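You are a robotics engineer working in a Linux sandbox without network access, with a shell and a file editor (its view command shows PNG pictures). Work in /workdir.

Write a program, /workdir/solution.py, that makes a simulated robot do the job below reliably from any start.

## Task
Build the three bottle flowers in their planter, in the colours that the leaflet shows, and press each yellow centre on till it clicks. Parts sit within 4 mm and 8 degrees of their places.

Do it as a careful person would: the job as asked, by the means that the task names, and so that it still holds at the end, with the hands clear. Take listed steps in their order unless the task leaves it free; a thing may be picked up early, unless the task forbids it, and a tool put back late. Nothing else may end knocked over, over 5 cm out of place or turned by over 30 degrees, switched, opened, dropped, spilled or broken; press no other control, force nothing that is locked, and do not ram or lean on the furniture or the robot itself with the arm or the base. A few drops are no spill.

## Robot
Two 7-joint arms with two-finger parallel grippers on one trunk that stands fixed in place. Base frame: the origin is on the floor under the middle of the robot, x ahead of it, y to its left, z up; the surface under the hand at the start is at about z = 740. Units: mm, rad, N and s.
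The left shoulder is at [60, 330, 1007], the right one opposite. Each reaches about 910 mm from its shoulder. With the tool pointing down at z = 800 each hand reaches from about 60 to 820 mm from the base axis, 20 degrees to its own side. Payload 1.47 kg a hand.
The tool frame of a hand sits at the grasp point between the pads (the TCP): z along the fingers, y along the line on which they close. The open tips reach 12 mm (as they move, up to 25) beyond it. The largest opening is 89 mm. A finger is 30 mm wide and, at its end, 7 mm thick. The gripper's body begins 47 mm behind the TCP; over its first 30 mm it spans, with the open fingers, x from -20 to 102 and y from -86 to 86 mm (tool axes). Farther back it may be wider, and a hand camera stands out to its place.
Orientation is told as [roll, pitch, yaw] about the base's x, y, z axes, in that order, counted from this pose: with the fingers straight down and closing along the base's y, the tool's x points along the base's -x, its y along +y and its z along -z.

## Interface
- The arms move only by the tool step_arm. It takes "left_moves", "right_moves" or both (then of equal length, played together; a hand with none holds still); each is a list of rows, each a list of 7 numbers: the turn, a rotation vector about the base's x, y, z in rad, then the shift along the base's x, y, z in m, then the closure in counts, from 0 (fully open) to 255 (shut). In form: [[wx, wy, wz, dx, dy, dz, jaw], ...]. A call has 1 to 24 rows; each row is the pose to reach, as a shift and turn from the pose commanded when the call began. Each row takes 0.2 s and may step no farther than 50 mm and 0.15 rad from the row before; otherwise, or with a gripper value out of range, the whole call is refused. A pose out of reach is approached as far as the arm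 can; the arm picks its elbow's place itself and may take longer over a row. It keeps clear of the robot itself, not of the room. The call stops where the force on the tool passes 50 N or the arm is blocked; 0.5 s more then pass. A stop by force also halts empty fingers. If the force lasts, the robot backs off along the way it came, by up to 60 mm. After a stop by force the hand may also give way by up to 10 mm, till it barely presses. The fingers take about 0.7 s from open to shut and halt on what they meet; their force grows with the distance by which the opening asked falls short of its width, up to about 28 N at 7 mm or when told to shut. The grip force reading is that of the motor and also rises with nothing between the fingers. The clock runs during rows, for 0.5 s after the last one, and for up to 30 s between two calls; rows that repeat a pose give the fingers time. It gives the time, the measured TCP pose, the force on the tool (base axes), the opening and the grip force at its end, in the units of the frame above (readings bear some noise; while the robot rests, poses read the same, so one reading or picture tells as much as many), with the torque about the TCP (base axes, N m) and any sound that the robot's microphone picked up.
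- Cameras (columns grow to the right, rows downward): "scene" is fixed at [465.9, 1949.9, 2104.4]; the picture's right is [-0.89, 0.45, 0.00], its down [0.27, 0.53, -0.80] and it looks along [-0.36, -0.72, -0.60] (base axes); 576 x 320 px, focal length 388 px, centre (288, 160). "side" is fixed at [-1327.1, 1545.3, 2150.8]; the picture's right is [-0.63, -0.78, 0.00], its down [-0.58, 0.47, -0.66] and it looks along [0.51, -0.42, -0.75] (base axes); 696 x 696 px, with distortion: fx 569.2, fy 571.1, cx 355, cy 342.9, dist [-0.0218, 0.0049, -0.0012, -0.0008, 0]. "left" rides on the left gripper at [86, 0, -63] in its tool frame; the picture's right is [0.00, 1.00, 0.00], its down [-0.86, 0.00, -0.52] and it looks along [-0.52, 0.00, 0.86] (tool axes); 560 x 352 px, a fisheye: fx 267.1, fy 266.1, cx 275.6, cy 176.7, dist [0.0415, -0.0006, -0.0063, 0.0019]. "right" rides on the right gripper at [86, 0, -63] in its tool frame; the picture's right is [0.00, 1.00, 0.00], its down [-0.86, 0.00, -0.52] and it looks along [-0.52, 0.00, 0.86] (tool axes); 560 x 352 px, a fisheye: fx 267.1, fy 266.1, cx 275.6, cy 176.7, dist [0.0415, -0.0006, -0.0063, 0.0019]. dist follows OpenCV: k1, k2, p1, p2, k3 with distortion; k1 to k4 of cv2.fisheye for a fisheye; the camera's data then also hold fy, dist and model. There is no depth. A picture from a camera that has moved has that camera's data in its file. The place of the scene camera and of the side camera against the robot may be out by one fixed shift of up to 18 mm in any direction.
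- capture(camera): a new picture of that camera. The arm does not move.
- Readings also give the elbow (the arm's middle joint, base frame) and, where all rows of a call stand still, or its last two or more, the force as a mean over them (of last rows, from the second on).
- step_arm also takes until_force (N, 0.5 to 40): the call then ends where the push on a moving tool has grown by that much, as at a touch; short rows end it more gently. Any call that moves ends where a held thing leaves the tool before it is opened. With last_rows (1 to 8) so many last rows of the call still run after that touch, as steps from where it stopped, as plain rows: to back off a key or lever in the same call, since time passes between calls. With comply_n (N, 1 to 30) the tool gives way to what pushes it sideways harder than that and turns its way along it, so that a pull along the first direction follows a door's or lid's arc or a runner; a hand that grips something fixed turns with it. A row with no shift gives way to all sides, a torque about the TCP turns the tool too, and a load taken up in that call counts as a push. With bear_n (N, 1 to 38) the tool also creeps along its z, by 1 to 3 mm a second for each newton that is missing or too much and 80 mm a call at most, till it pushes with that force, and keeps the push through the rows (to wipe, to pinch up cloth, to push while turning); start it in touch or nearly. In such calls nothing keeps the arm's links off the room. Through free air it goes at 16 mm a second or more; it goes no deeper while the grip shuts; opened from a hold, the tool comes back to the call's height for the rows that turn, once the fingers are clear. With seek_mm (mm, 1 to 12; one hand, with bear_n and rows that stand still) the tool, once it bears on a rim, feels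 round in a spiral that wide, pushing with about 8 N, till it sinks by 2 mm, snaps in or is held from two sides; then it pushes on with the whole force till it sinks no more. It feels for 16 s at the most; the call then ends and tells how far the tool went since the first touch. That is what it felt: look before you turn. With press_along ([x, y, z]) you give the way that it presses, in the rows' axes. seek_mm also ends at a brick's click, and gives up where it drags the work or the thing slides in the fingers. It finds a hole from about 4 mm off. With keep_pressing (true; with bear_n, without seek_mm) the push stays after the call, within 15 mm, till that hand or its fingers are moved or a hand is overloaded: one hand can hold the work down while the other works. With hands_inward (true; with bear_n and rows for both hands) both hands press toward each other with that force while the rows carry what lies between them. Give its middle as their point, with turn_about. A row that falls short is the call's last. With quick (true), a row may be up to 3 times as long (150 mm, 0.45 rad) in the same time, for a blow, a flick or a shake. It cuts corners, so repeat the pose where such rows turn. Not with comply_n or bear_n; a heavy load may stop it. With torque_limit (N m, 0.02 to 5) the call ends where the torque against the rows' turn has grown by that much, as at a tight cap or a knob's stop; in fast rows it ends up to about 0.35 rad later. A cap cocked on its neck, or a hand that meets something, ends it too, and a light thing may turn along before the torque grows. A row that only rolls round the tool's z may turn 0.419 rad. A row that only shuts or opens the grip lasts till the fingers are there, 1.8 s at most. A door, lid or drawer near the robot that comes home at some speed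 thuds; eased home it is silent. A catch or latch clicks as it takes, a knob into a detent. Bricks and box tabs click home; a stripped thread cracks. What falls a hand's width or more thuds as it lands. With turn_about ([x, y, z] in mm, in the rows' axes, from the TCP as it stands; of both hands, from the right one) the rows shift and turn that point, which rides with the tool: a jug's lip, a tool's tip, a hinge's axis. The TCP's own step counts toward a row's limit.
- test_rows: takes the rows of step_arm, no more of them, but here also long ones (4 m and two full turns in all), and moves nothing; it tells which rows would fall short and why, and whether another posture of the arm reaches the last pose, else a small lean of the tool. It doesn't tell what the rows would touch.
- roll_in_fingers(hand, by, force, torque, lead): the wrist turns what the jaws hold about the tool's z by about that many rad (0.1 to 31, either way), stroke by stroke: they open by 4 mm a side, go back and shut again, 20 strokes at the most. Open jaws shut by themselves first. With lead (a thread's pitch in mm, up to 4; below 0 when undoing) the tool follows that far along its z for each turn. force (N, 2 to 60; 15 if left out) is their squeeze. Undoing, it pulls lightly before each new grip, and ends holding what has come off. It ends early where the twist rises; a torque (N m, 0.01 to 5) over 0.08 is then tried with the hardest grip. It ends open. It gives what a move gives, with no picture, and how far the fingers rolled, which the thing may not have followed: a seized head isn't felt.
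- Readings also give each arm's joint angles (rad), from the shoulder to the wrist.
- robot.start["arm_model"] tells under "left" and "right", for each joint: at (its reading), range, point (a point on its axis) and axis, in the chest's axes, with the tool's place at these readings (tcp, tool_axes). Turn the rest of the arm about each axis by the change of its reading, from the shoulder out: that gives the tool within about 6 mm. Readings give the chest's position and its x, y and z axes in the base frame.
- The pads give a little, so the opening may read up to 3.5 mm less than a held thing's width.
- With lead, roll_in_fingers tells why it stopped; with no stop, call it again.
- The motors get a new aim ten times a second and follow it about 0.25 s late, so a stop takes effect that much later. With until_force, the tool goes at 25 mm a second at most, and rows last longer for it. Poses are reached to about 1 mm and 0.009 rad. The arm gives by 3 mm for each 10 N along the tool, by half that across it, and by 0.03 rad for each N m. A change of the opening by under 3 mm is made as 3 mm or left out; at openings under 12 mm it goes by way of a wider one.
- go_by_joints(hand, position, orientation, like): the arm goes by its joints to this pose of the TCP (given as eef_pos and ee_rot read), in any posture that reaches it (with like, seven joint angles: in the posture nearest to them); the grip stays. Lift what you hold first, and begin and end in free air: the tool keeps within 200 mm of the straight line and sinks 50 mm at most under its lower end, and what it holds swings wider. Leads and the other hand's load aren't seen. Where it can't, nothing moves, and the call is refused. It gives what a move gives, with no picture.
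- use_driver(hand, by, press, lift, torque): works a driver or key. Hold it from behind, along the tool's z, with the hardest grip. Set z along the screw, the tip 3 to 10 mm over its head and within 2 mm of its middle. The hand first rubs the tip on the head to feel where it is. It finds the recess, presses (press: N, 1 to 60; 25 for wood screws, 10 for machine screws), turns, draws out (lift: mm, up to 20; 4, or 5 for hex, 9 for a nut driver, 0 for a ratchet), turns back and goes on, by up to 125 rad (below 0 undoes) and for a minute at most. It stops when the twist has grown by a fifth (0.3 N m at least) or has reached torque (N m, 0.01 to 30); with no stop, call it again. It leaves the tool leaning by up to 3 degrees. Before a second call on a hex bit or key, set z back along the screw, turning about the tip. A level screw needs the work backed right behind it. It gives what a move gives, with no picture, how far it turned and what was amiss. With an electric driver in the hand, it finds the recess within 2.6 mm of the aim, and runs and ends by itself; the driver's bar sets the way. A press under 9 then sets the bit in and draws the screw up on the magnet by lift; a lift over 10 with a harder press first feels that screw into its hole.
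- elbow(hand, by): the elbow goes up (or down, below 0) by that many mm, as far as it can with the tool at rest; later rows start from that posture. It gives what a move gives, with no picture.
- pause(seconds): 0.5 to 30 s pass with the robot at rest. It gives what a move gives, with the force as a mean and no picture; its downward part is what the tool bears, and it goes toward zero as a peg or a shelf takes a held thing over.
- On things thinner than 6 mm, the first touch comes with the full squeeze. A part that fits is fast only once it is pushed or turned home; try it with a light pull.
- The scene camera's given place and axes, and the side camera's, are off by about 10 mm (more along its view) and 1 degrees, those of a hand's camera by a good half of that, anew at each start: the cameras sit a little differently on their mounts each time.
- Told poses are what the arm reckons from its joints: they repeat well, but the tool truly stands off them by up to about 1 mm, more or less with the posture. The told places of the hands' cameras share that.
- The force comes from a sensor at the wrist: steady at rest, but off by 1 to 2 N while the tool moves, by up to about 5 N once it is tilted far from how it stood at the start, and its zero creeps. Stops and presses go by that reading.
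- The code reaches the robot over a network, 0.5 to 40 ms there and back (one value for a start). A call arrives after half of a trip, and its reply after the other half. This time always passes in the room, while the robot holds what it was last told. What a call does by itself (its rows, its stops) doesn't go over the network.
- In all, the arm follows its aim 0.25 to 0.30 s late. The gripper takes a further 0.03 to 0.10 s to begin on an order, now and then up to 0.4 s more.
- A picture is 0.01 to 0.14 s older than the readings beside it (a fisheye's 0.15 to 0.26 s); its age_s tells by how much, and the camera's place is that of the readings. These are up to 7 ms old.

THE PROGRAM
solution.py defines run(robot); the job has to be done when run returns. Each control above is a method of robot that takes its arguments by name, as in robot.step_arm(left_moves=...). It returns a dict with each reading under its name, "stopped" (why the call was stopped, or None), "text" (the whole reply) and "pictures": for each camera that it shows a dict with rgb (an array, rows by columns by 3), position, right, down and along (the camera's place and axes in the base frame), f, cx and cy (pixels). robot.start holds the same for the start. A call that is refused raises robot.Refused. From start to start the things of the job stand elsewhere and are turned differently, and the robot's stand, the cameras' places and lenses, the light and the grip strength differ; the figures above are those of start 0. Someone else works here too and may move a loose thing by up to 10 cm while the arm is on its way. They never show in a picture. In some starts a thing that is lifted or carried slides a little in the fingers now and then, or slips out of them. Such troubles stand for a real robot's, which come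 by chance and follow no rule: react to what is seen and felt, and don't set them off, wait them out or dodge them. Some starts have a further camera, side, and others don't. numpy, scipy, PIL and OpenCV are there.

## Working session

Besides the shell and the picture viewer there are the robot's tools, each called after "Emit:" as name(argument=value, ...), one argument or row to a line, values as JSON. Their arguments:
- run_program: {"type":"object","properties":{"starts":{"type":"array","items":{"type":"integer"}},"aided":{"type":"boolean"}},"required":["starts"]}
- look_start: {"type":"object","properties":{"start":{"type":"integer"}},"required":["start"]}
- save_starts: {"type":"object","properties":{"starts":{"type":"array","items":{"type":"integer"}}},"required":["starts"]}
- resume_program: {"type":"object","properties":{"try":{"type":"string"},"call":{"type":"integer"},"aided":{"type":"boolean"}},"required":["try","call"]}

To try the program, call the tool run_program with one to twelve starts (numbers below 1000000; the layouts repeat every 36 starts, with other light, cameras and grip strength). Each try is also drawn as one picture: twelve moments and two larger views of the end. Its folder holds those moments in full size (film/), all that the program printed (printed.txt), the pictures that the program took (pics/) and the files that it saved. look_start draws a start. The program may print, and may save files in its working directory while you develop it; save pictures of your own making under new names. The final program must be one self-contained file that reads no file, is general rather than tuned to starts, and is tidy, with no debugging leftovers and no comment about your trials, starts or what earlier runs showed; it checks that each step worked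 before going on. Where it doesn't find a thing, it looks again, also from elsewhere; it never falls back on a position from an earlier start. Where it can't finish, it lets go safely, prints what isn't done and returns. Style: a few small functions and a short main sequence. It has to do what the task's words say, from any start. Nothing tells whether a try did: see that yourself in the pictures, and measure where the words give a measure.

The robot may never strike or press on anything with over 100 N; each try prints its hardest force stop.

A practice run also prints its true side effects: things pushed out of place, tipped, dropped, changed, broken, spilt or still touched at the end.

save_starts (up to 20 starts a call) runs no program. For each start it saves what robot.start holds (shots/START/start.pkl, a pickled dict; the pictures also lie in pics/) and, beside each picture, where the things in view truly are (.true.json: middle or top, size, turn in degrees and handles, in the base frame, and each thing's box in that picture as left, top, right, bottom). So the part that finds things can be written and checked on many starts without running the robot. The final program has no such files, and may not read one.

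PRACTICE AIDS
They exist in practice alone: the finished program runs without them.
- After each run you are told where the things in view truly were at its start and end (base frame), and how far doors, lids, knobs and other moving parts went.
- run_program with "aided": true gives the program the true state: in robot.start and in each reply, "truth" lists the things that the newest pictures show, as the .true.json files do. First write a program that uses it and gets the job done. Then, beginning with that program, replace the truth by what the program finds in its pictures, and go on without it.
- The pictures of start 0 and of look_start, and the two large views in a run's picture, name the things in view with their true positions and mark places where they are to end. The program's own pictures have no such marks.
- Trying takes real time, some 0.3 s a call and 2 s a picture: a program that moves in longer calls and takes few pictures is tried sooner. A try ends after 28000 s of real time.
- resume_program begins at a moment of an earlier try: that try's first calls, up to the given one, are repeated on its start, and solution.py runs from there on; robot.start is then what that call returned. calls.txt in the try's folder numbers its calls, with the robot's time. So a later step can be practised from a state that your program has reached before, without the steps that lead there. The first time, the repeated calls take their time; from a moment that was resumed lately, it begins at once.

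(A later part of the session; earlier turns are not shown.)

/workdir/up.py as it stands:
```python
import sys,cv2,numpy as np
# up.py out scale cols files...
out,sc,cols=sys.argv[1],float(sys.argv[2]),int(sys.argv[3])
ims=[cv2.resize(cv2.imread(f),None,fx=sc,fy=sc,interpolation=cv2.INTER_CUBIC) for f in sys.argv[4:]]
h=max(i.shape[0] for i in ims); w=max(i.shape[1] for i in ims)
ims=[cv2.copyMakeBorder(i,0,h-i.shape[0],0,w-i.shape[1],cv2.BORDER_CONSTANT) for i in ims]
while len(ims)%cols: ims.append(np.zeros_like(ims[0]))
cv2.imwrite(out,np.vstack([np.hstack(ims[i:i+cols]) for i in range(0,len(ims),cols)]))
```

Emit:
save_starts(
  starts=[24,25,26,27,28,29,30,31,32,33,34,35],
)

```text
shots/24: start.pkl, pics/000_scene.true.json, pics/000_right.true.json, pics/000_left.true.json, pics/000_side.true.json
shots/25: start.pkl, pics/000_scene.true.json, pics/000_right.true.json, pics/000_left.true.json, pics/000_side.true.json
shots/26: start.pkl, pics/000_scene.true.json, pics/000_right.true.json, pics/000_left.true.json, pics/000_side.true.json
shots/27: start.pkl, pics/000_scene.true.json, pics/000_right.true.json, pics/000_left.true.json, pics/000_side.true.json
shots/28: start.pkl, pics/000_scene.true.json, pics/000_right.true.json, pics/000_left.true.json, pics/000_side.true.json
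shots/29: start.pkl, pics/000_scene.true.json, pics/000_right.true.json, pics/000_left.true.json, pics/000_side.true.json
shots/30: start.pkl, pics/000_scene.true.json, pics/000_right.true.json, pics/000_left.true.json, pics/000_side.true.json
shots/31: start.pkl, pics/000_scene.true.json, pics/000_right.true.json, pics/000_left.true.json, pics/000_side.true.json
shots/32: start.pkl, pics/000_scene.true.json, pics/000_right.true.json, pics/000_left.true.json, pics/000_side.true.json
shots/33: start.pkl, pics/000_scene.true.json, pics/000_right.true.json, pics/000_left.true.json, pics/000_side.true.json
shots/34: start.pkl, pics/000_scene.true.json, pics/000_right.true.json, pics/000_left.true.json, pics/000_side.true.json
shots/35: start.pkl, pics/000_scene.true.json, pics/000_right.true.json, pics/000_left.true.json, pics/000_side.true.json
```

```bash
cd /workdir; cat > truth.py <<'E'
import json,glob,pickle
def things(s):
    T={}
    for f in sorted(glob.glob(f'/workdir/shots/{s}/pics/*.true.json')):
        for t in json.load(open(f))['things']: T[(t['name'],tuple(t['centre']))]=t
    return [T[k] for k in sorted(T)]
def start(s): return pickle.load(open(f'/workdir/shots/{s}/start.pkl','rb'))
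E
python3 - <<'E'
from truth import *
import numpy as np
for s in range(36):
    T=things(s); S=start(s)
    def f(n): return ' '.join(f"({t['centre'][0]:.0f},{t['centre'][1]:.0f}"+(f",t{t['tilt']}" if t['tilt']>1 else '')+')' for t in T if n in t['name'])
    p=[t for t in T if 'planter' in t['name']][0]
    st=[t for t in T if 'stem' in t['name']]
    print(s,'P',p['centre'][:2],p['yaw'],p['foot_top_z'][0],'St',st[len(st)//2]['centre'][:2],st[0]['yaw'],len(st),'L',f('large'),'S',f('small'),'C',f('centre'))
for s in range(0,36,4):
    S=start(s); print(s,S['left_eef_pos'],S['left_ee_rot'],S['right_eef_pos'],S['right_ee_rot'],S['chest position'],list(S['pictures']))
E
```

```text
0 P [607.0, -6.0] -97.0 740.0 St [598.0, -406.0] -86.0 3 L (480,132) (497,525) (688,382,t3) S (481,28) (579,185) (685,265) C (471,-427) (746,-423,t31) (759,-48)
1 P [555.0, 24.0] -88.0 740.0 St [540.0, -345.0] -90.0 3 L (397,403) (424,190) (667,508) S (426,65) (557,263) (673,122) C (433,-14) (652,-453) (749,-335)
2 P [682.0, 52.0] -97.0 740.0 St [690.0, -345.0] -90.0 3 L (551,324) (711,572) (734,402) S (567,114) (730,308) (813,41) C (537,-55) (655,-452) (742,-409)
3 P [600.0, 4.0] -85.0 740.0 St [554.0, -419.0] -94.0 3 L (610,528) (626,360) (763,468) S (481,177) (488,324) (724,-96) C (443,-58) (472,58) (700,-213)
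4 P [669.0, -24.0] -82.0 740.0 St [613.0, -415.0] -93.0 3 L (482,349,t14) (587,234,t2) (843,294) S (534,73) (676,472) (690,234) C (570,-551) (657,-336) (680,-493)
5 P [549.0, -74.0] -90.0 740.0 St [526.0, -466.0] -96.0 3 L (404,94,t13) (504,376,t18) (674,329) S (395,-86) (642,88) (718,212,t6) C (437,3) (559,-302) (680,-152)
6 P [616.0, -4.0] -80.0 740.0 St [619.0, -403.0] -92.0 3 L (476,103) (481,530) (813,372) S (557,352) (559,256,t3) (729,130) C (637,-185) (683,-235) (747,-64)
7 P [651.0, 40.0] -102.0 740.0 St [667.0, -346.0] -84.0 3 L (489,425,t25) (669,391) (740,580) S (480,129) (616,230) (770,302) C (488,-246) (490,-22) (540,24)
8 P [489.0, -102.0] -85.0 740.0 St [490.0, -495.0] -90.0 3 L (313,256) (483,256) (691,221) S (478,126) (508,347) (597,-87) C (346,-110) (398,-604) (784,-401)
9 P [535.0, -3.0] -83.0 740.0 St [512.0, -420.0] -88.0 3 L (414,439) (529,385) (847,285) S (411,232) (431,119) (545,195) C (642,-19) (717,-146) (775,-318)
10 P [626.0, -66.0] -76.0 740.0 St [662.0, -468.0] -88.0 3 L (503,311) (726,464) (847,239) S (442,221) (534,428,t3) (761,40) C (461,-291) (484,11) (741,-179)
11 P [504.0, -78.0] -89.0 740.0 St [485.0, -497.0] -89.0 3 L (363,143) (376,-29) (385,332) S (537,372) (621,52,t2) (638,353,t5) C (401,-190) (626,-153) (739,-407)
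12 P [525.0, -114.0] -100.0 740.0 St [496.0, -520.0] -93.0 3 L (353,193) (560,385) (768,259) S (307,91,t5) (563,73) (632,161) C (337,-485) (357,-374,t32) (666,-18)
13 P [496.0, 51.0] -96.0 740.0 St [490.0, -345.0] -90.0 3 L (368,498,t13) (549,309) (616,81) S (325,144) (412,327) (518,514) C (452,-435) (627,-73) (637,-142,t32)
14 P [486.0, 30.0] -85.0 740.0 St [508.0, -338.0] -90.0 3 L (341,328,t26) (490,422) (689,551) S (329,170) (443,519) (632,114) C (384,62) (408,-68) (542,-424)
15 P [390.0, -123.0] -81.0 740.0 St [390.0, -495.0] -90.0 3 L (274,350,t10) (389,349,t13) (683,398) S (295,243,t3) (522,-23) (571,229) C (350,-426) (387,-552) (508,-114)
16 P [527.0, 31.0] -110.0 740.0 St [490.0, -345.0] -90.0 3 L (362,537,t9) (388,180) (778,507) S (353,353) (463,557) (552,475) C (324,-27) (360,72) (551,-488)
17 P [568.0, -112.0] -81.0 740.0 St [505.0, -504.0] -91.0 3 L (401,302,t27) (599,195) (769,236) S (425,74) (440,-128) (587,80) C (383,-349) (639,-463) (678,-260)
18 P [673.0, -108.0] -73.0 740.0 St [640.0, -495.0] -90.0 3 L (517,-67) (607,275) (724,333) S (451,217,t8) (492,58,t32) (741,89) C (607,-580) (793,-34) (846,-555)
19 P [604.0, 24.0] -89.0 740.0 St [578.0, -358.0] -95.0 3 L (452,301,t26) (463,129) (697,379) S (602,307) (690,531) (730,116) C (491,31) (498,-72) (682,-481)
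20 P [453.0, 44.0] -86.0 740.0 St [440.0, -345.0] -90.0 3 L (291,383) (359,270) (605,564) S (292,179) (335,47) (621,440) C (264,-310) (371,-62) (740,-257)
21 P [638.0, 3.0] -91.0 740.0 St [670.0, -414.0] -82.0 3 L (504,184) (747,33) (898,312) S (472,61) (540,-44) (727,298) C (475,-116) (612,-468,t26) (657,-154)
22 P [478.0, 126.0] -86.0 740.0 St [524.0, -275.0] -87.0 3 L (362,533) (605,621) (759,446) S (367,116) (573,199) (577,307) C (340,-310) (426,-76) (527,-475)
23 P [640.0, 100.0] -90.0 740.0 St [659.0, -314.0] -90.0 3 L (494,543,t23) (520,230) (686,481) S (581,438) (733,215) (739,132) C (487,-15) (560,7) (787,-16)
24 P [528.0, 21.0] -85.0 740.0 St [529.0, -395.0] -87.0 3 L (408,124) (435,484) (642,15) S (449,298) (538,258) (540,415,t4) C (435,-164,t26) (659,-114) (758,-322)
25 P [547.0, -69.0] -88.0 740.0 St [564.0, -463.0] -89.0 3 L (617,197) (636,436) (820,337) S (398,37) (653,-68) (722,248,t31) C (575,-497) (654,25) (693,-155)
26 P [590.0, -32.0] -88.0 740.0 St [624.0, -449.0] -85.0 3 L (467,92) (527,271) (617,395) S (412,230) (691,43) (745,410) C (428,-346) (581,-270) (733,-100)
27 P [541.0, 124.0] -86.0 740.0 St [540.0, -295.0] -90.0 3 L (425,593) (572,324) (689,504,t28) S (575,573) (645,196) (673,387) C (364,-234) (423,102) (726,-184)
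28 P [571.0, -114.0] -84.0 740.0 St [590.0, -495.0] -90.0 3 L (511,422) (619,380) (785,318) S (430,32) (445,212,t34) (729,148) C (707,-38) (736,-147) (806,-525)
29 P [563.0, 70.0] -96.0 740.0 St [608.0, -336.0] -89.0 3 L (471,443) (611,456) (855,341) S (428,299) (455,82) (697,269) C (517,-501) (695,-421) (739,150)
30 P [478.0, 124.0] -93.0 740.0 St [460.0, -286.0] -97.0 3 L (474,489) (591,402) (613,562,t26) S (315,265) (333,569) (377,65) C (436,-433) (586,206) (722,-213)
31 P [459.0, 91.0] -76.0 740.0 St [474.0, -286.0] -90.0 3 L (360,471) (491,497) (606,274,t13) S (325,55) (345,228) (628,575) C (598,-117) (620,-239,t34) (659,-31)
32 P [490.0, 0.0] -90.0 740.0 St [490.0, -395.0] -90.0 3 L (360,440,t25) (510,387) (721,458) S (362,115) (558,193) (610,39) C (382,-80) (531,-490) (638,-104)
33 P [417.0, 66.0] -90.0 740.0 St [435.0, -322.0] -83.0 3 L (304,485,t13) (461,457) (721,392) S (324,314) (529,285) (536,155) C (294,48) (322,-47) (565,-477)
34 P [507.0, 82.0] -80.0 740.0 St [506.0, -311.0] -88.0 3 L (328,487) (490,533) (746,428) S (312,385,t34) (391,215) (597,319) C (404,-100) (619,-157) (628,-2)
35 P [522.0, -79.0] -70.0 740.0 St [530.0, -463.0] -90.0 3 L (378,246,t10) (540,272) (742,305) S (397,-18) (651,-62) (716,184) C (384,-172) (675,-422,t35) (705,-582)
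0 [441.6, 140.3, 1038.4] [0.0, -0.002, 0.003] [495.8, -248.2, 1006.6] [0.0, 0.0, 0.002] [0.1, -0.2, 1006.9] ['scene', 'right', 'left', 'side']
4 [502.3, 84.3, 1014.1] [0.0, 0.0, 0.002] [228.8, -570.6, 1076.4] [0.0, 0.002, 0.002] [0.0, 0.1, 1007.2] ['scene', 'right', 'left', 'side']
8 [501.8, 26.2, 1050.7] [0.0, 0.0, 0.0] [399.1, -331.1, 1049.7] [0.0, 0.0, 0.0] [0.0, -0.1, 1007.0] ['scene', 'right', 'left', 'side']
12 [457.8, 68.0, 1020.4] [0.0, 0.0, 0.002] [404.1, -286.9, 1054.8] [0.0, 0.0, 0.0] [0.0, -0.0, 1007.0] ['scene', 'right', 'left', 'side']
16 [399.9, 233.5, 1098.8] [0.0, -0.002, 0.0] [380.2, -94.5, 1100.2] [0.0, 0.0, -0.002] [-0.0, -0.1, 1007.1] ['scene', 'right', 'left', 'side']
20 [422.5, 188.7, 1066.7] [0.002, 0.0, 0.0] [404.9, -224.4, 1037.2] [0.0, 0.0, -0.004] [0.1, 0.0, 1007.0] ['scene', 'right', 'left', 'side']
24 [516.4, 94.5, 1035.3] [0.0, 0.0, 0.002] [408.6, -216.8, 1084.6] [-0.001, 0.0, 0.0] [-0.1, 0.2, 1007.0] ['scene', 'right', 'left', 'side']
28 [514.9, 10.2, 1029.1] [0.0, 0.0, 0.0] [265.6, -673.9, 1032.8] [0.002, 0.0, 0.0] [0.1, -0.0, 1006.9] ['scene', 'right', 'left', 'side']
32 [435.9, 156.8, 1013.3] [0.0, -0.002, 0.0] [363.3, -145.9, 1094.3] [0.0, 0.0, 0.002] [-0.2, -0.1, 1006.9] ['scene', 'right', 'left', 'side']
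```

```bash
cd /workdir; cat > base.py <<'E'
import numpy as np, cv2, pickle
from scipy.spatial.transform import Rotation as Rot
R0 = np.diag([-1., 1., -1.])
def rpy(r): return Rot.from_euler('xyz', r).as_matrix() @ R0
def to_rpy(R): return Rot.from_matrix(R @ R0).as_euler('xyz')
class Arm:
    def __init__(s, robot, side):
        s.robot, s.side = robot, side
        s.read(robot.start); s.p, s.R, s.jaw = s.pos.copy(), s.rot.copy(), 0
    def read(s, r):
        s.last = r
        s.pos = np.array(r[s.side+'_eef_pos'], float); s.rot = rpy(r[s.side+'_ee_rot'])
        s.force = np.array(r[s.side+'_contact_force'], float); s.width = r[s.side+'_width']
    def move(s, p=None, R=None, jaw=None, step=45., hold=0, **kw):
        p = s.p if p is None else np.array(p, float); R = s.R if R is None else R
        if jaw is not None: s.jaw = jaw
        while True:
            d = p - s.p; w = Rot.from_matrix(R @ s.R.T).as_rotvec()
            n = max(1, int(np.ceil(max(np.linalg.norm(d)/step, np.linalg.norm(w)/0.14))))
            m = min(n, 24-hold)
            rows = [list(w*k/n)+list(d*k/n/1000)+[s.jaw] for k in range(1, m+1)]
            rows += [rows[-1]]*hold
            r = s.robot.step_arm(**{s.side+'_moves': rows}, **kw); s.read(r)
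            s.p = s.p + d*m/n; s.R = Rot.from_rotvec(w*m/n).as_matrix() @ s.R
            if r['stopped']:
                s.p, s.R = s.pos.copy(), s.rot.copy(); return r
            if m == n: return r
    def look(s):
        r = s.robot.capture(camera=s.side)
        return r['pictures'][s.side]
E
cat base.py > solution.py; cat >> solution.py <<'E'
def run(robot):
    L, R = Arm(robot,'left'), Arm(robot,'right')
    T = robot.start['truth']
    P = np.array([t for t in T if 'planter' in t['name']][0]['centre'])
    r = R.move([400,-450,1080]); print(r['text']); print(list(r), list(r['pictures']))
    r = L.move([P[0]+30,P[1]+20,1000], rpy([0,-0.5,0])); print(r['text'])
    r = robot.capture(camera='left'); print(r['text'], list(r))
    for y in (-80, 0, 100):
        L.move([P[0]+120,P[1]+y,980], rpy([0,-0.5,0]), hold=2); L.look()
    for y in (-80, 0, 100):
        L.move([P[0]+120,P[1]+y,900], rpy([0,-0.5,0]), hold=2); L.look()
    L.move([P[0],P[1],900], rpy([0,0,0]), hold=2); L.look()
    L.move([P[0]-70,P[1],850], rpy([0,-0.3,0]), hold=2); L.look()
E
```

```text
(no output)
```

Emit:
run_program(
  starts=[0],
  aided=true,
)

```text
start 0: the program ran to its end; ended at 18 s after 19 calls; force stops 0; side effects: none; picture: runs/004_start0/film.png
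truly, at the start (base frame, mm): plaster planter middle [607.0, -6.0, 780.0], turned -97.0 degrees; flower stem middle [513.0, -413.0, 826.0], turned -86.0 degrees; leaf sleeve middle [499.0, -332.0, 787.0], turned -86.0 degrees; large petal ring middle [688.0, 382.0, 759.0], turned 12.0 degrees; small petal ring middle [579.0, 185.0, 758.0], turned -131.0 degrees; flower stem middle [598.0, -406.0, 826.0], turned -86.0 degrees; leaf sleeve middle [591.0, -324.0, 787.0], turned -86.0 degrees; large petal ring middle [480.0, 132.0, 749.0], turned 127.0 degrees; small petal ring middle [685.0, 265.0, 758.0], turned -46.0 degrees; flower stem middle [682.0, -399.0, 826.0], turned -86.0 degrees; leaf sleeve middle [683.0, -317.0, 787.0], turned -86.0 degrees; large petal ring middle [497.0, 525.0, 749.0], turned 94.0 degrees; small petal ring middle [481.0, 28.0, 749.0], turned -167.0 degrees; flower centre middle [471.0, -427.0, 756.0], turned 152.0 degrees; flower centre middle [746.0, -423.0, 753.0], turned -108.0 degrees; flower centre middle [759.0, -48.0, 747.0], turned 15.0 degrees
truly, at the end (base frame, mm): plaster planter middle [607.0, -6.0, 780.0], turned -97.0 degrees; flower stem middle [513.0, -413.0, 826.0], turned -86.0 degrees; leaf sleeve middle [499.0, -332.0, 787.0], turned -86.0 degrees; large petal ring middle [688.0, 382.0, 759.0], turned 12.0 degrees; small petal ring middle [579.0, 185.0, 758.0], turned -131.0 degrees; flower stem middle [598.0, -406.0, 826.0], turned -86.0 degrees; leaf sleeve middle [591.0, -324.0, 787.0], turned -86.0 degrees; large petal ring middle [480.0, 132.0, 749.0], turned 127.0 degrees; small petal ring middle [685.0, 265.0, 758.0], turned -46.0 degrees; flower stem middle [682.0, -399.0, 826.0], turned -86.0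 degrees; leaf sleeve middle [683.0, -317.0, 787.0], turned -86.0 degrees; large petal ring middle [497.0, 525.0, 749.0], turned 94.0 degrees; small petal ring middle [481.0, 28.0, 749.0], turned -167.0 degrees; flower centre middle [471.0, -427.0, 756.0], turned 152.0 degrees; flower centre middle [746.0, -423.0, 753.0], turned -108.0 degrees; flower centre middle [759.0, -48.0, 747.0], turned 15.0 degrees
time_s: 1.8
left_eef_pos: [441.8, 140.7, 1038.3]
left_ee_rot: [0.0, -0.002, 0.003]
left_contact_force: [0.2, 0.3, 0.2]
left_torque: [-0.04, 0.03, 0.0]
left_width: 88.9
left_gripper_force: 0.0
left_joint angles: [0.717, -0.185, -0.234, 2.028, -0.045, 1.292, -2.639]
left_elbow: [65.0, 342.0, 1303.8]
right_eef_pos: [399.1, -449.7, 1080.1]
right_ee_rot: [0.002, -0.003, 0.002]
right_contact_force: [-0.3, 0.6, 0.2]
right_torque: [-0.09, -0.03, 0.0]
right_width: 88.9
right_gripper_force: 0.1
right_joint angles: [0.958, -0.791, -0.859, 2.072, -0.569, 1.637, -2.913]
right_elbow: [-13.1, -503.9, 1237.0]
right joints allow a turn about the tool's z of: [6.283, -0.873]
chest position: [0.1, -0.1, 1006.9]
chest axes: [[1.0, -0.0001, 0.0], [0.0001, 1.0, -0.0001], [0.0, 0.0001, 1.0]]
['stopped', 'text', 'time_s', 'left_eef_pos', 'left_ee_rot', 'left_contact_force', 'left_torque', 'left_width', 'left_gripper_force', 'left_joint angles', 'left_elbow', 'right_eef_pos', 'right_ee_rot', 'right_contact_force', 'right_torque', 'right_width', 'right_gripper_force', 'right_joint angles', 'right_elbow', "right joints allow a turn about the tool's z of", 'chest position', 'chest axes', 'truth', 'pictures'] []
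time_s: 4.4
left_eef_pos: [637.2, 14.6, 999.9]
left_ee_rot: [0.0, -0.501, 0.0]
left_contact_force: [0.0, 0.2, 0.1]
left_torque: [-0.02, 0.0, -0.01]
left_width: 88.9
left_gripper_force: 0.1
left_joint angles: [0.735, 0.337, -0.199, 1.684, -0.297, 0.717, -2.396]
left_elbow: [174.8, 240.0, 1266.9]
right_eef_pos: [399.6, -450.3, 1080.1]
right_ee_rot: [0.0, 0.0, 0.0]
right_contact_force: [-0.1, 0.3, -0.2]
right_torque: [-0.05, -0.02, 0.0]
right_width: 88.9
right_gripper_force: 0.0
right_joint angles: [0.96, -0.785, -0.862, 2.068, -0.569, 1.639, -2.915]
right_elbow: [-12.2, -503.0, 1238.1]
left joints allow a turn about the tool's z of: [0.698, -6.109]
chest position: [0.1, -0.2, 1006.9]
chest axes: [[1.0, 0.0, 0.0], [0.0, 1.0, 0.0], [0.0, 0.0, 1.0]]
taken ['stopped', 'text', 'taken', 'truth', 'pictures']
```

```bash
cd /workdir; ls runs/004_start0 runs/004_start0/pics; cat runs/004_start0/calls.txt | cut -c1-200 | head -30; python3 up.py v/a.png 1.5 2 $(ls runs/004_start0/pics/*left.png | tail -9 | head -8)
```

```text
runs/004_start0:
calls.txt
film
film.png
pics
printed.txt
solution.py

runs/004_start0/pics:
000_left.json
000_left.png
000_right.json
000_right.png
000_scene.json
000_scene.png
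000_side.json
000_side.png
003_left.json
003_left.png
006_left.json
006_left.png
008_left.json
008_left.png
010_left.json
010_left.png
013_left.json
013_left.png
015_left.json
015_left.png
017_left.json
017_left.png
019_left.json
019_left.png
022_left.json
022_left.png
1 1.8 s step_arm
2 4.4 s step_arm
3 4.5 s capture
4 6.4 s step_arm
5 6.4 s capture
6 8.5 s step_arm
7 8.5 s capture
8 10.1 s step_arm
9 10.1 s capture
10 12.1 s step_arm
11 12.1 s capture
12 13.4 s step_arm
13 13.5 s capture
14 15.0 s step_arm
15 15.0 s capture
16 16.8 s step_arm
17 16.8 s capture
18 18.4 s step_arm
19 18.4 s capture
```

View /workdir/v/a.png

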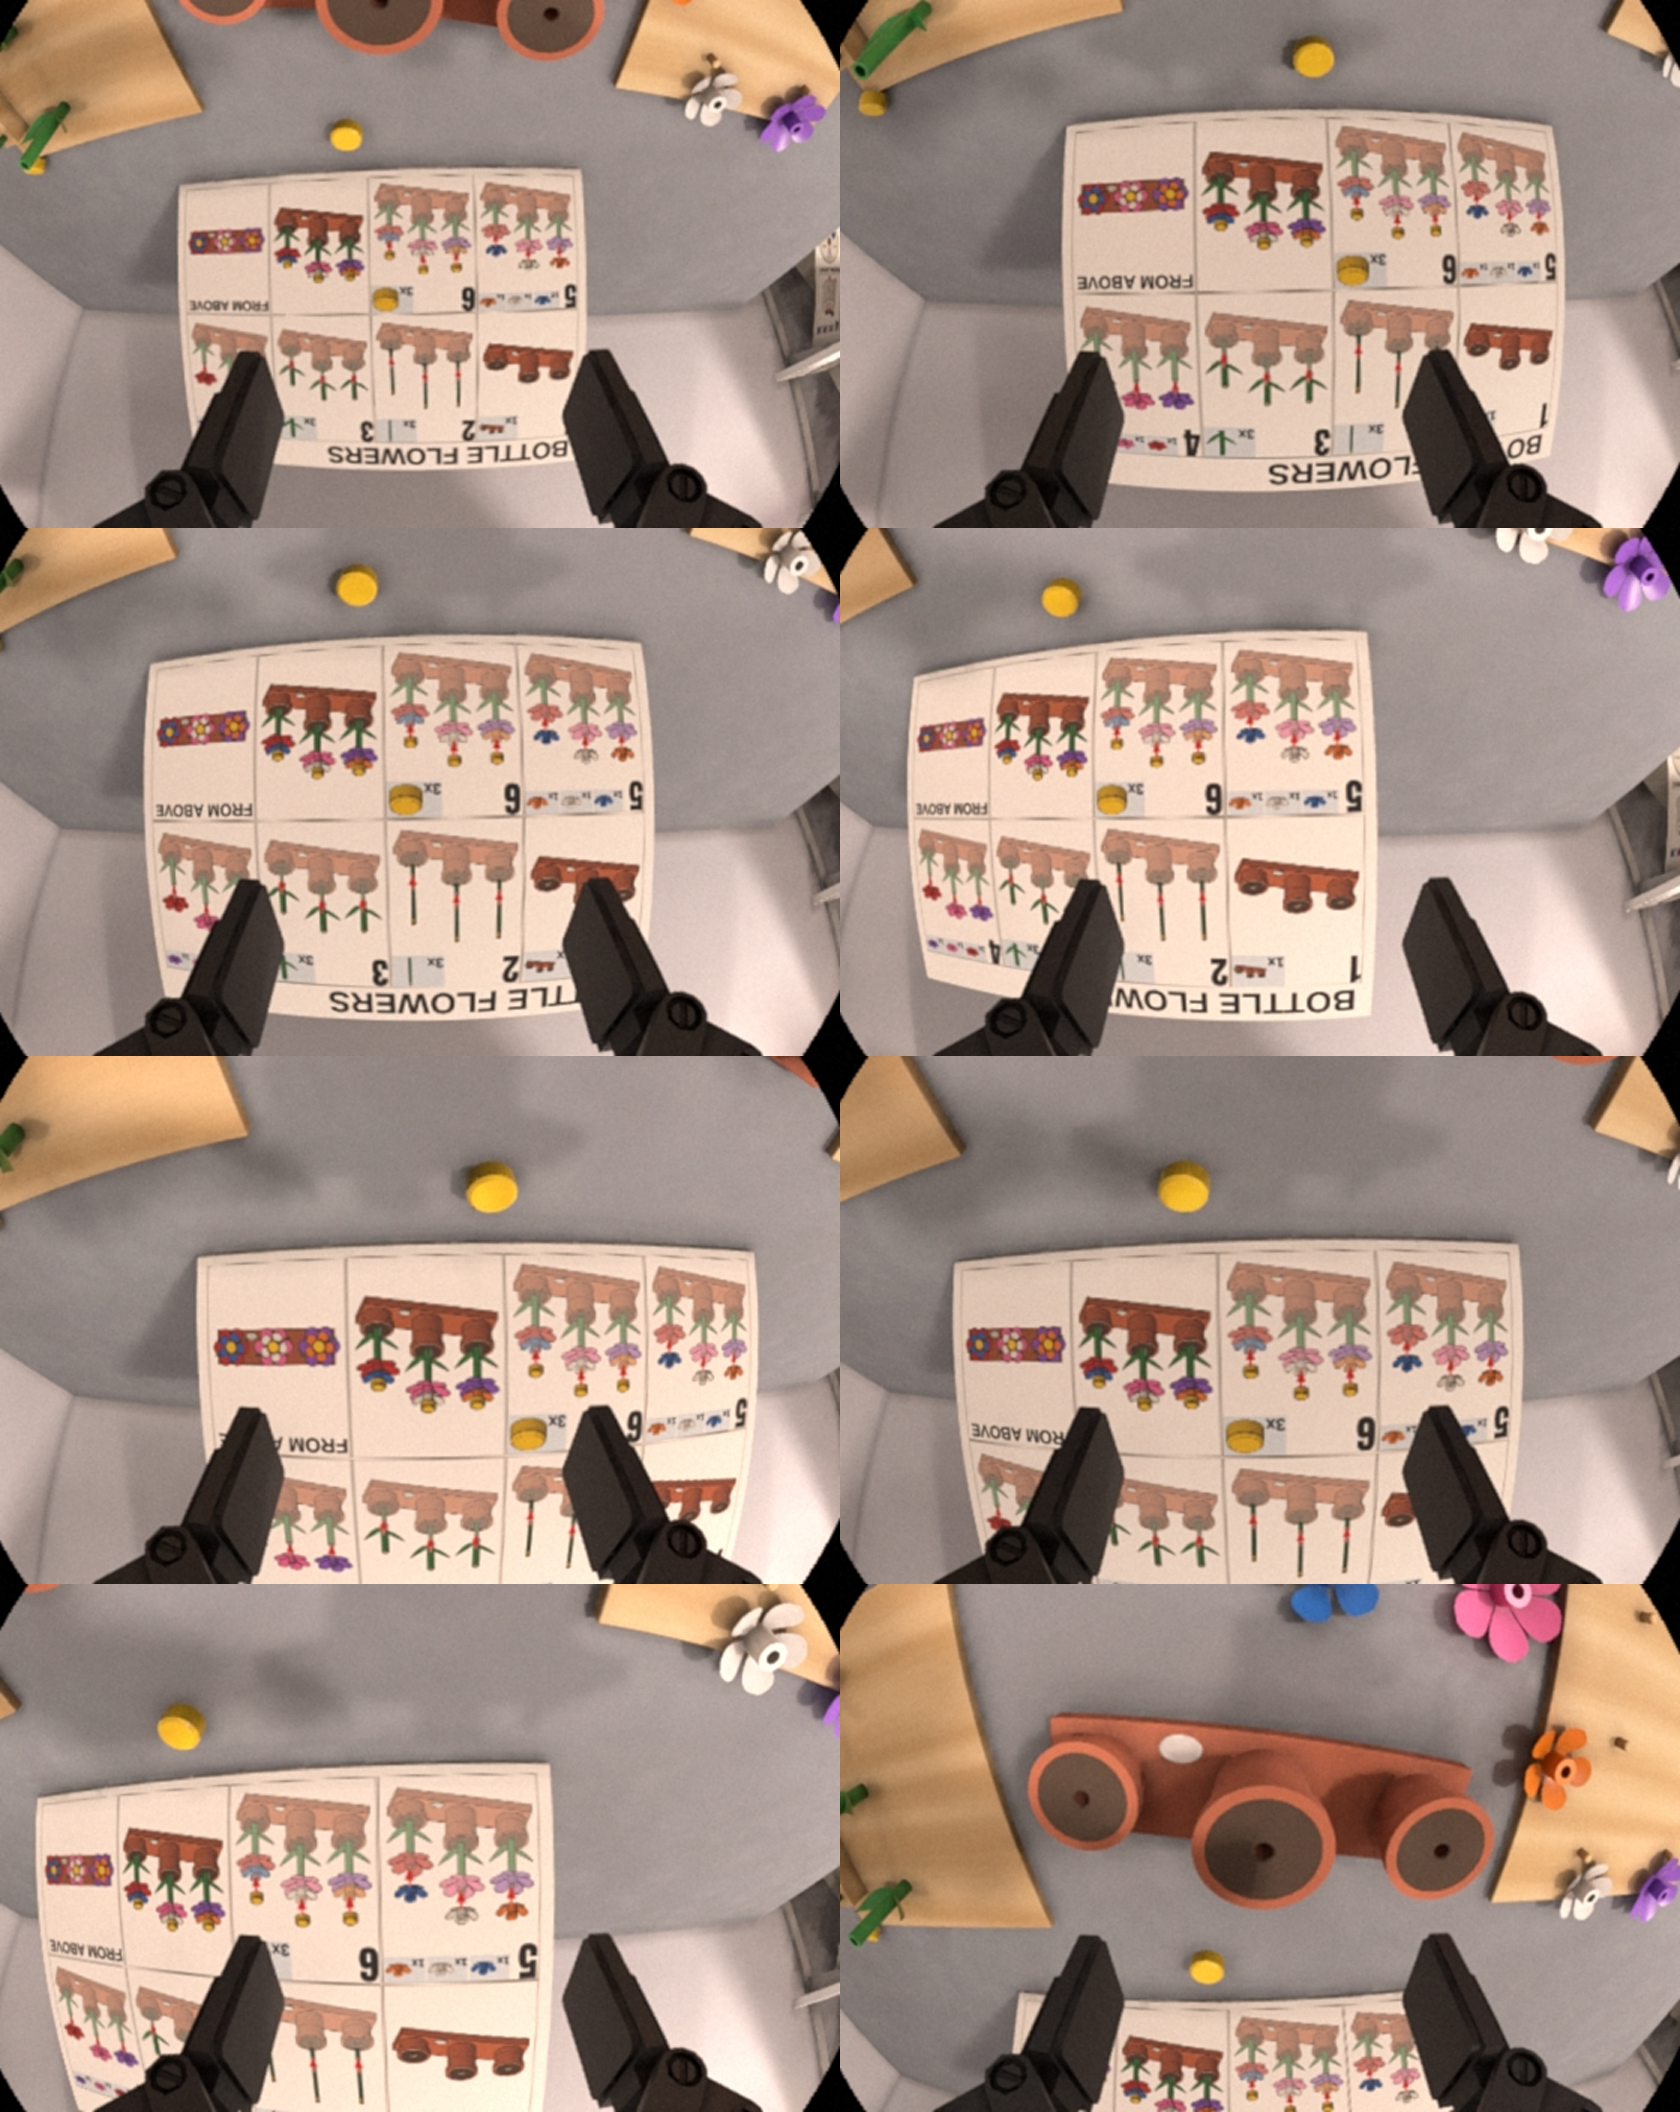

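```bash
cd /workdir; cat > cam.py <<'E'
import numpy as np, cv2, json
def load(path):
    p=json.load(open(path.replace('.png','.json')))
    for k in ('position','right','down','along','dist'):
        if k in p: p[k]=np.array(p[k],float)
    p['rgb']=cv2.imread(path)[:,:,::-1].copy(); return p
def axes(p):
    M=np.array([p['right'],p['down'],p['along']]); U,_,V=np.linalg.svd(M); return U@V
def project(p,X):
    X=np.asarray(X,float); c=(X-p['position'])@axes(p).T
    r=np.hypot(c[...,0],c[...,1])+1e-9; t=np.arctan2(r,c[...,2]); k=p['dist']; t2=t*t
    d=t*(1+t2*(k[0]+t2*(k[1]+t2*(k[2]+t2*k[3]))))
    return np.stack([p['cx']+p['f']*d*c[...,0]/r,p['cy']+p['fy']*d*c[...,1]/r],-1)
def rays(p,uv):
    uv=np.asarray(uv,float); x=(uv[...,0]-p['cx'])/p['f']; y=(uv[...,1]-p['cy'])/p['fy']
    d=np.hypot(x,y)+1e-12; t=d.copy(); k=p['dist']
    for _ in range(8):
        t2=t*t; t=d/(1+t2*(k[0]+t2*(k[1]+t2*(k[2]+t2*k[3]))))
    return np.stack([np.sin(t)*x/d,np.sin(t)*y/d,np.cos(t)],-1)@axes(p)
def on_z(p,uv,z):
    r=rays(p,uv); return p['position']+r*((z-p['position'][2])/r[...,2])[...,None]
def tri(obs):
    A=np.zeros((3,3));b=np.zeros(3)
    for p,uv in obs:
        r=rays(p,uv); M=np.eye(3)-np.outer(r,r); A+=M;b+=M@p['position']
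    return np.linalg.solve(A,b)
def plane_view(p,o,u,v,w,h,s):
    U,V=np.meshgrid(np.arange(int(w*s))/s,np.arange(int(h*s))/s)
    uv=project(p,np.array(o)+U[...,None]*np.array(u)+V[...,None]*np.array(v)).astype(np.float32)
    return cv2.remap(p['rgb'],uv[...,0],uv[...,1],cv2.INTER_CUBIC)
E
python3 - <<'E'
from cam import *
d='runs/004_start0/pics/'
P=[load(d+f'{n:03d}_left.png') for n in (3,6,8,10,13,15,17,19)]
off=[(0,0),(840,0),(0,528),(840,528),(0,1056),(840,1056),(0,1584),(840,1584)]
def uv(i,x,y): return (P[i],((x-off[i][0]+.5)/1.5-.5,(y-off[i][1]+.5)/1.5-.5))
a=tri([uv(0,180,185),uv(1,1067,127),uv(2,151,663),uv(3,914,678),uv(4,198,1258),uv(5,954,1263),uv(6,38,1799)])
b=tri([uv(0,581,169),uv(1,1551,126),uv(2,641,643),uv(3,1367,632),uv(4,753,1251),uv(5,1518,1244),uv(6,549,1764)])
c=tri([uv(0,373,315),uv(1,1333,291),uv(2,390,820),uv(3,1099,818),uv(4,503,1458),uv(5,1221,1456)])
print(a,b,c,np.linalg.norm(a-b))
u=(a-b)/np.linalg.norm(a-b); v=(a+b)/2-c; v-=u*(u@v); print(np.linalg.norm(v)); v/=np.linalg.norm(v); print(u,v)
im=plane_view(P[2],b-10*u-260*v,u,v,350,270,3)
cv2.imwrite('v/a.png',im[:,:,::-1])
from truth import *
ims=[]
for s in range(36):
    S=start(s); Pn=[t for t in things(s) if 'planter' in t['name']][0]['centre']
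    st=[t for t in things(s) if 'stem' in t['name']][1]['centre']
    p=S['pictures']['left']
    ims.append(plane_view(p,np.array([st[0]+235,st[1]+406+230,740])-140*v,[0,-1,0],v,420,160,0.8))
cv2.imwrite('v/b.png',np.vstack([np.hstack(ims[i:i+4]) for i in range(0,36,4)])[:,:,::-1])
E
```

```text
[ 820.07745176 -237.97918008  747.33050012] [804.72820945 180.92189435 745.35434214] [886.15535182 -25.55605807 864.59426991] 419.1868492640008
139.39758870315407
[ 0.03661671 -0.99931826  0.00471427] [-0.52900481 -0.02338545 -0.84829655]
```

View /workdir/v/a.png

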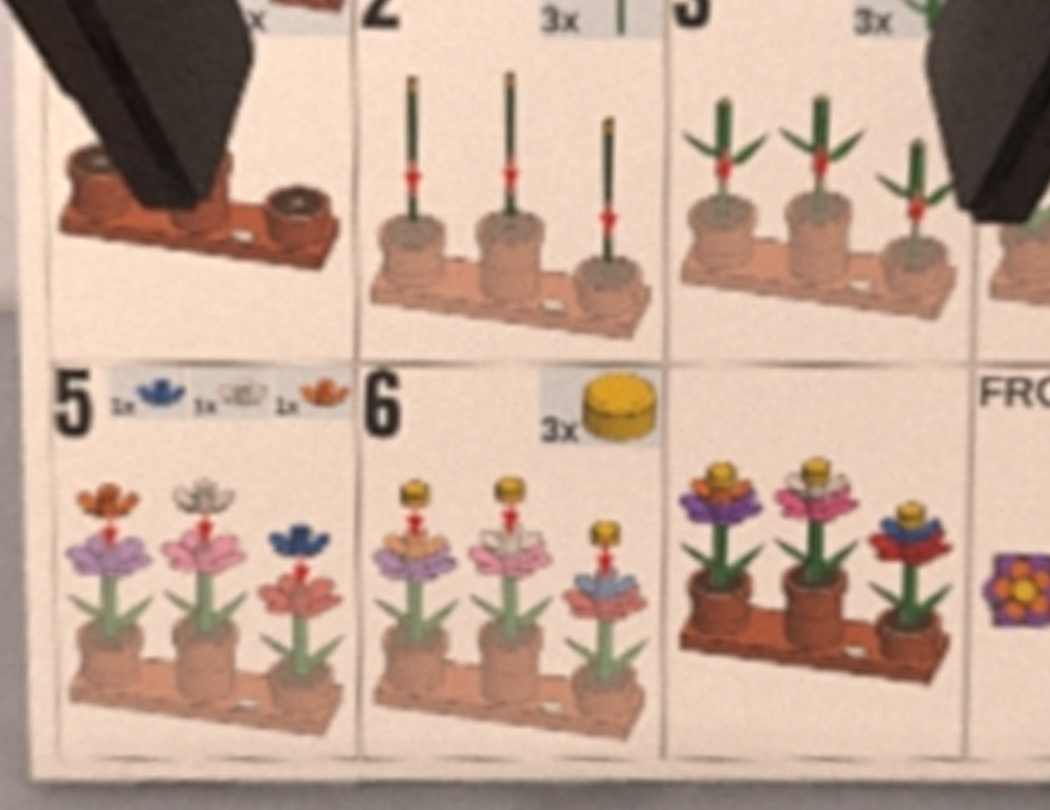

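View /workdir/v/b.png

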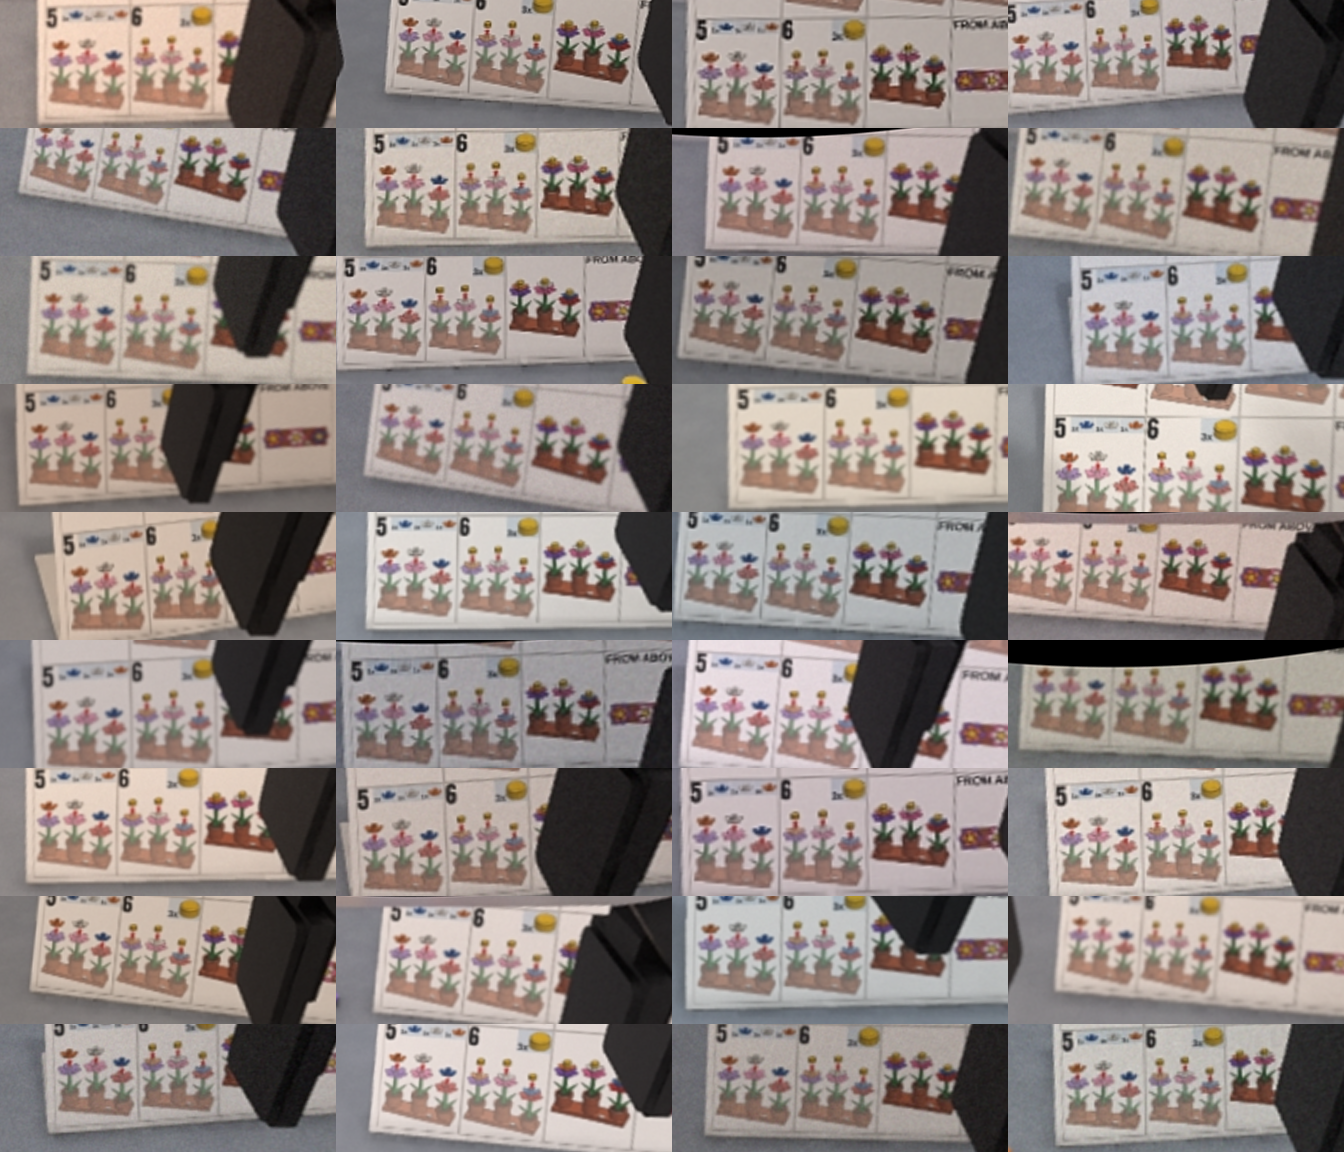

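```bash
cd /workdir; cat base.py > solution.py; cat >> solution.py <<'E'
def aim(A, target, dist, r, save=None, jaw=None):
    R = rpy(r)
    cam = np.array(target,float) - dist*(R@np.array([-0.52,0,0.854]))
    p = cam - R@np.array([86,0,-63.])
    res = A.move(p, R, jaw=jaw, hold=3)
    if res['stopped']: print('stopped', res['stopped'])
    pic = A.look()
    LOG.append((A.side, save, A.pos.copy(), A.rot.copy(), A.width, pic))
    print(save, A.pos, np.round(p,1))
LOG=[]
def run(robot):
    L, R = Arm(robot,'left'), Arm(robot,'right')
    T = robot.start['truth']
    P = np.array([607,-6,800.])
    R.move([400,-450,1080])
    for r in ([0,0,0],[0,0.5,0],[0,-0.4,0],[0,0,0.8],[0,0,1.57],[0,0.5,1.57],[0,0,0.5],[0,0,-0.6],[0.4,0,0],[-0.4,0,0]):
        aim(L,P,190,r,'planter')
    aim(L,[480,132,750],220,[0,0,0],'x')
    aim(L,[480,132,750],130,[0,0.5,0],'ring')
    aim(L,[480,132,750],130,[0,0,0],'ring')
    aim(L,[480,132,750],110,[0,-0.5,0],'ring')
    aim(L,[481,28,750],110,[0,-0.5,0],'sring')
    aim(L,[481,28,750],130,[0,0,0],'sring')
    aim(L,[481,28,750],130,[0,0.5,0],'sring')
    L.move([500,0,950],rpy([0,0,0]))
    L.move([740,-100,950],rpy([0,-0.5,0]))
    aim(L,[855,-185,810],125,[0,-0.45,0],'leaflet')
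    aim(L,[855,-80,810],125,[0,-0.45,0],'leaflet')
    L.move([700,0,1000],rpy([0,0,0]))
    for j in (0,80,160,255):
        L.move([450,250,1000],jaw=j,hold=5); LOG.append(('left','jaw',L.pos.copy(),L.rot.copy(),L.width,L.look())); print(j,L.width)
    for r in ([0,0,0],[0,0.5,0],[0,-0.4,0],[0,0,-0.8],[0,0,-1.57],[0,0,-0.5],[0,0,0.6],[0.4,0,0],[-0.4,0,0]):
        aim(R,[650,-150,800],260,r,'rcal')
    aim(R,[499,-332,800],250,[0,0,0],'x')
    aim(R,[440,-332,850],200,[0,-0.5,0],'x')
    aim(R,[499,-332,800],150,[0,-0.8,0],'sleeve')
    aim(R,[513,-413,830],170,[0,-0.8,0],'stem')
    pickle.dump(LOG,open('log.pkl','wb'))
E
```

```text
(no output)
```

Emit:
run_program(
  starts=[0],
  aided=true,
)

```text
start 0: the program ran to its end; ended at 86 s after 76 calls; force stops 0; side effects: none; picture: runs/005_start0/film.png
truly, at the start (base frame, mm): plaster planter middle [607.0, -6.0, 780.0], turned -97.0 degrees; flower stem middle [513.0, -413.0, 826.0], turned -86.0 degrees; leaf sleeve middle [499.0, -332.0, 787.0], turned -86.0 degrees; large petal ring middle [688.0, 382.0, 759.0], turned 12.0 degrees; small petal ring middle [579.0, 185.0, 758.0], turned -131.0 degrees; flower stem middle [598.0, -406.0, 826.0], turned -86.0 degrees; leaf sleeve middle [591.0, -324.0, 787.0], turned -86.0 degrees; large petal ring middle [480.0, 132.0, 749.0], turned 127.0 degrees; small petal ring middle [685.0, 265.0, 758.0], turned -46.0 degrees; flower stem middle [682.0, -399.0, 826.0], turned -86.0 degrees; leaf sleeve middle [683.0, -317.0, 787.0], turned -86.0 degrees; large petal ring middle [497.0, 525.0, 749.0], turned 94.0 degrees; small petal ring middle [481.0, 28.0, 749.0], turned -167.0 degrees; flower centre middle [471.0, -427.0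, 756.0], turned 152.0 degrees; flower centre middle [746.0, -423.0, 753.0], turned -108.0 degrees; flower centre middle [759.0, -48.0, 747.0], turned 15.0 degrees
truly, at the end (base frame, mm): plaster planter middle [607.0, -6.0, 780.0], turned -97.0 degrees; flower stem middle [513.0, -413.0, 826.0], turned -86.0 degrees; leaf sleeve middle [499.0, -332.0, 787.0], turned -86.0 degrees; large petal ring middle [688.0, 382.0, 759.0], turned 12.0 degrees; small petal ring middle [579.0, 185.0, 758.0], turned -131.0 degrees; flower stem middle [598.0, -406.0, 826.0], turned -86.0 degrees; leaf sleeve middle [591.0, -324.0, 787.0], turned -86.0 degrees; large petal ring middle [480.0, 132.0, 749.0], turned 127.0 degrees; small petal ring middle [685.0, 265.0, 758.0], turned -46.0 degrees; flower stem middle [682.0, -399.0, 826.0], turned -86.0 degrees; leaf sleeve middle [683.0, -317.0, 787.0], turned -86.0 degrees; large petal ring middle [497.0, 525.0, 749.0], turned 94.0 degrees; small petal ring middle [481.0, 28.0, 749.0], turned -167.0 degrees; flower centre middle [471.0, -427.0, 756.0], turned 152.0 degrees; flower centre middle [746.0, -423.0, 753.0], turned -108.0 degrees; flower centre middle [759.0, -48.0, 747.0], turned 15.0 degrees
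planter [594.1  -6.2 898.9] [594.2  -6.  899.3]
planter [618.9  -5.  895.4] [643.4  -6.  893.2]
planter [531.9  -4.9 889.5] [556.6  -6.  886.4]
planter [573.4 -14.2 901.4] [598.1 -15.2 899.3]
planter [582.3 -17.8 901.7] [607.  -18.8 899.3]
planter [582.3  31.5 896.1] [607.   30.4 893.2]
planter [570.9 -11.5 901.9] [595.8 -12.1 899.3]
planter [571.7   2.3 902.4] [596.4   1.2 899.3]
planter [569.3 -43.7 894.2] [594.2 -44.7 891.4]
planter [569.6  33.7 893.8] [594.2  32.7 891.4]
x [427.8 133.4 877.6] [451.6 132.  874.9]
ring [494.7 133.3 785.4] [519.2 132.  783.3]
ring [474.4 133.  801. ] [498.4 132.  798. ]
ring [465.5 133.  793.4] [490.4 132.  791. ]
sring [466.6  28.6 793.7] [491.4  28.  791. ]
sring [475.2  28.6 800.1] [499.4  28.  798. ]
sring [495.5  29.  785.9] [520.2  28.  783.3]
leaflet [ 761.9 -134.   914.5] [ 854.9 -185.   858.5]
leaflet [761.8 -29.  914.8] [854.9 -80.  858.5]
0 88.9
80 60.7
160 32.8
255 0.0
rcal [ 600.2 -150.   958.7] [ 600.8 -150.   959. ]
rcal [ 645.9 -150.2  961.1] [ 683.1 -150.   963.2]
rcal [ 504.9 -150.3  925. ] [ 542.8 -150.   927.3]
rcal [ 578.2 -114.3  957.2] [ 615.7 -114.7  959. ]
rcal [ 612.1 -100.9  956.9] [ 650.  -100.8  959. ]
rcal [ 569.1 -126.6  957.1] [ 606.8 -126.4  959. ]
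rcal [ 571.4 -177.8  957.1] [ 609.4 -177.8  959. ]
rcal [ 563.5 -212.2  944.4] [ 600.8 -211.9  946.5]
rcal [563.3 -88.2 944.4] [600.8 -88.1 946.5]
x [ 417.8 -332.   948.2] [ 455.  -332.   950.5]
x [ 343.8 -331.8  935.7] [ 372.5 -332.   936. ]
sleeve [ 353.  -332.2  930. ] [ 457.9 -332.   851.1]
stem [ 346.7 -412.9  964.3] [ 452.4 -413.   885.5]
```

```bash
cd /workdir; ls runs/005_start0; python3 - <<'E'
import pickle,cv2,numpy as np
L=pickle.load(open('runs/005_start0/log.pkl','rb'))
print([(i,l[1]) for i,l in enumerate(L)])
ims=[cv2.resize(L[i][5]['rgb'],None,fx=1.4,fy=1.4,interpolation=cv2.INTER_CUBIC) for i in (11,12,13,14,16,17,34,35)]
cv2.imwrite('v/a.png',np.vstack([np.hstack(ims[i:i+2]) for i in range(0,8,2)])[:,:,::-1])
E
```

```text
calls.txt
film
film.png
log.pkl
pics
printed.txt
solution.py
[(0, 'planter'), (1, 'planter'), (2, 'planter'), (3, 'planter'), (4, 'planter'), (5, 'planter'), (6, 'planter'), (7, 'planter'), (8, 'planter'), (9, 'planter'), (10, 'x'), (11, 'ring'), (12, 'ring'), (13, 'ring'), (14, 'sring'), (15, 'sring'), (16, 'sring'), (17, 'leaflet'), (18, 'leaflet'), (19, 'jaw'), (20, 'jaw'), (21, 'jaw'), (22, 'jaw'), (23, 'rcal'), (24, 'rcal'), (25, 'rcal'), (26, 'rcal'), (27, 'rcal'), (28, 'rcal'), (29, 'rcal'), (30, 'rcal'), (31, 'rcal'), (32, 'x'), (33, 'x'), (34, 'sleeve'), (35, 'stem')]
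```

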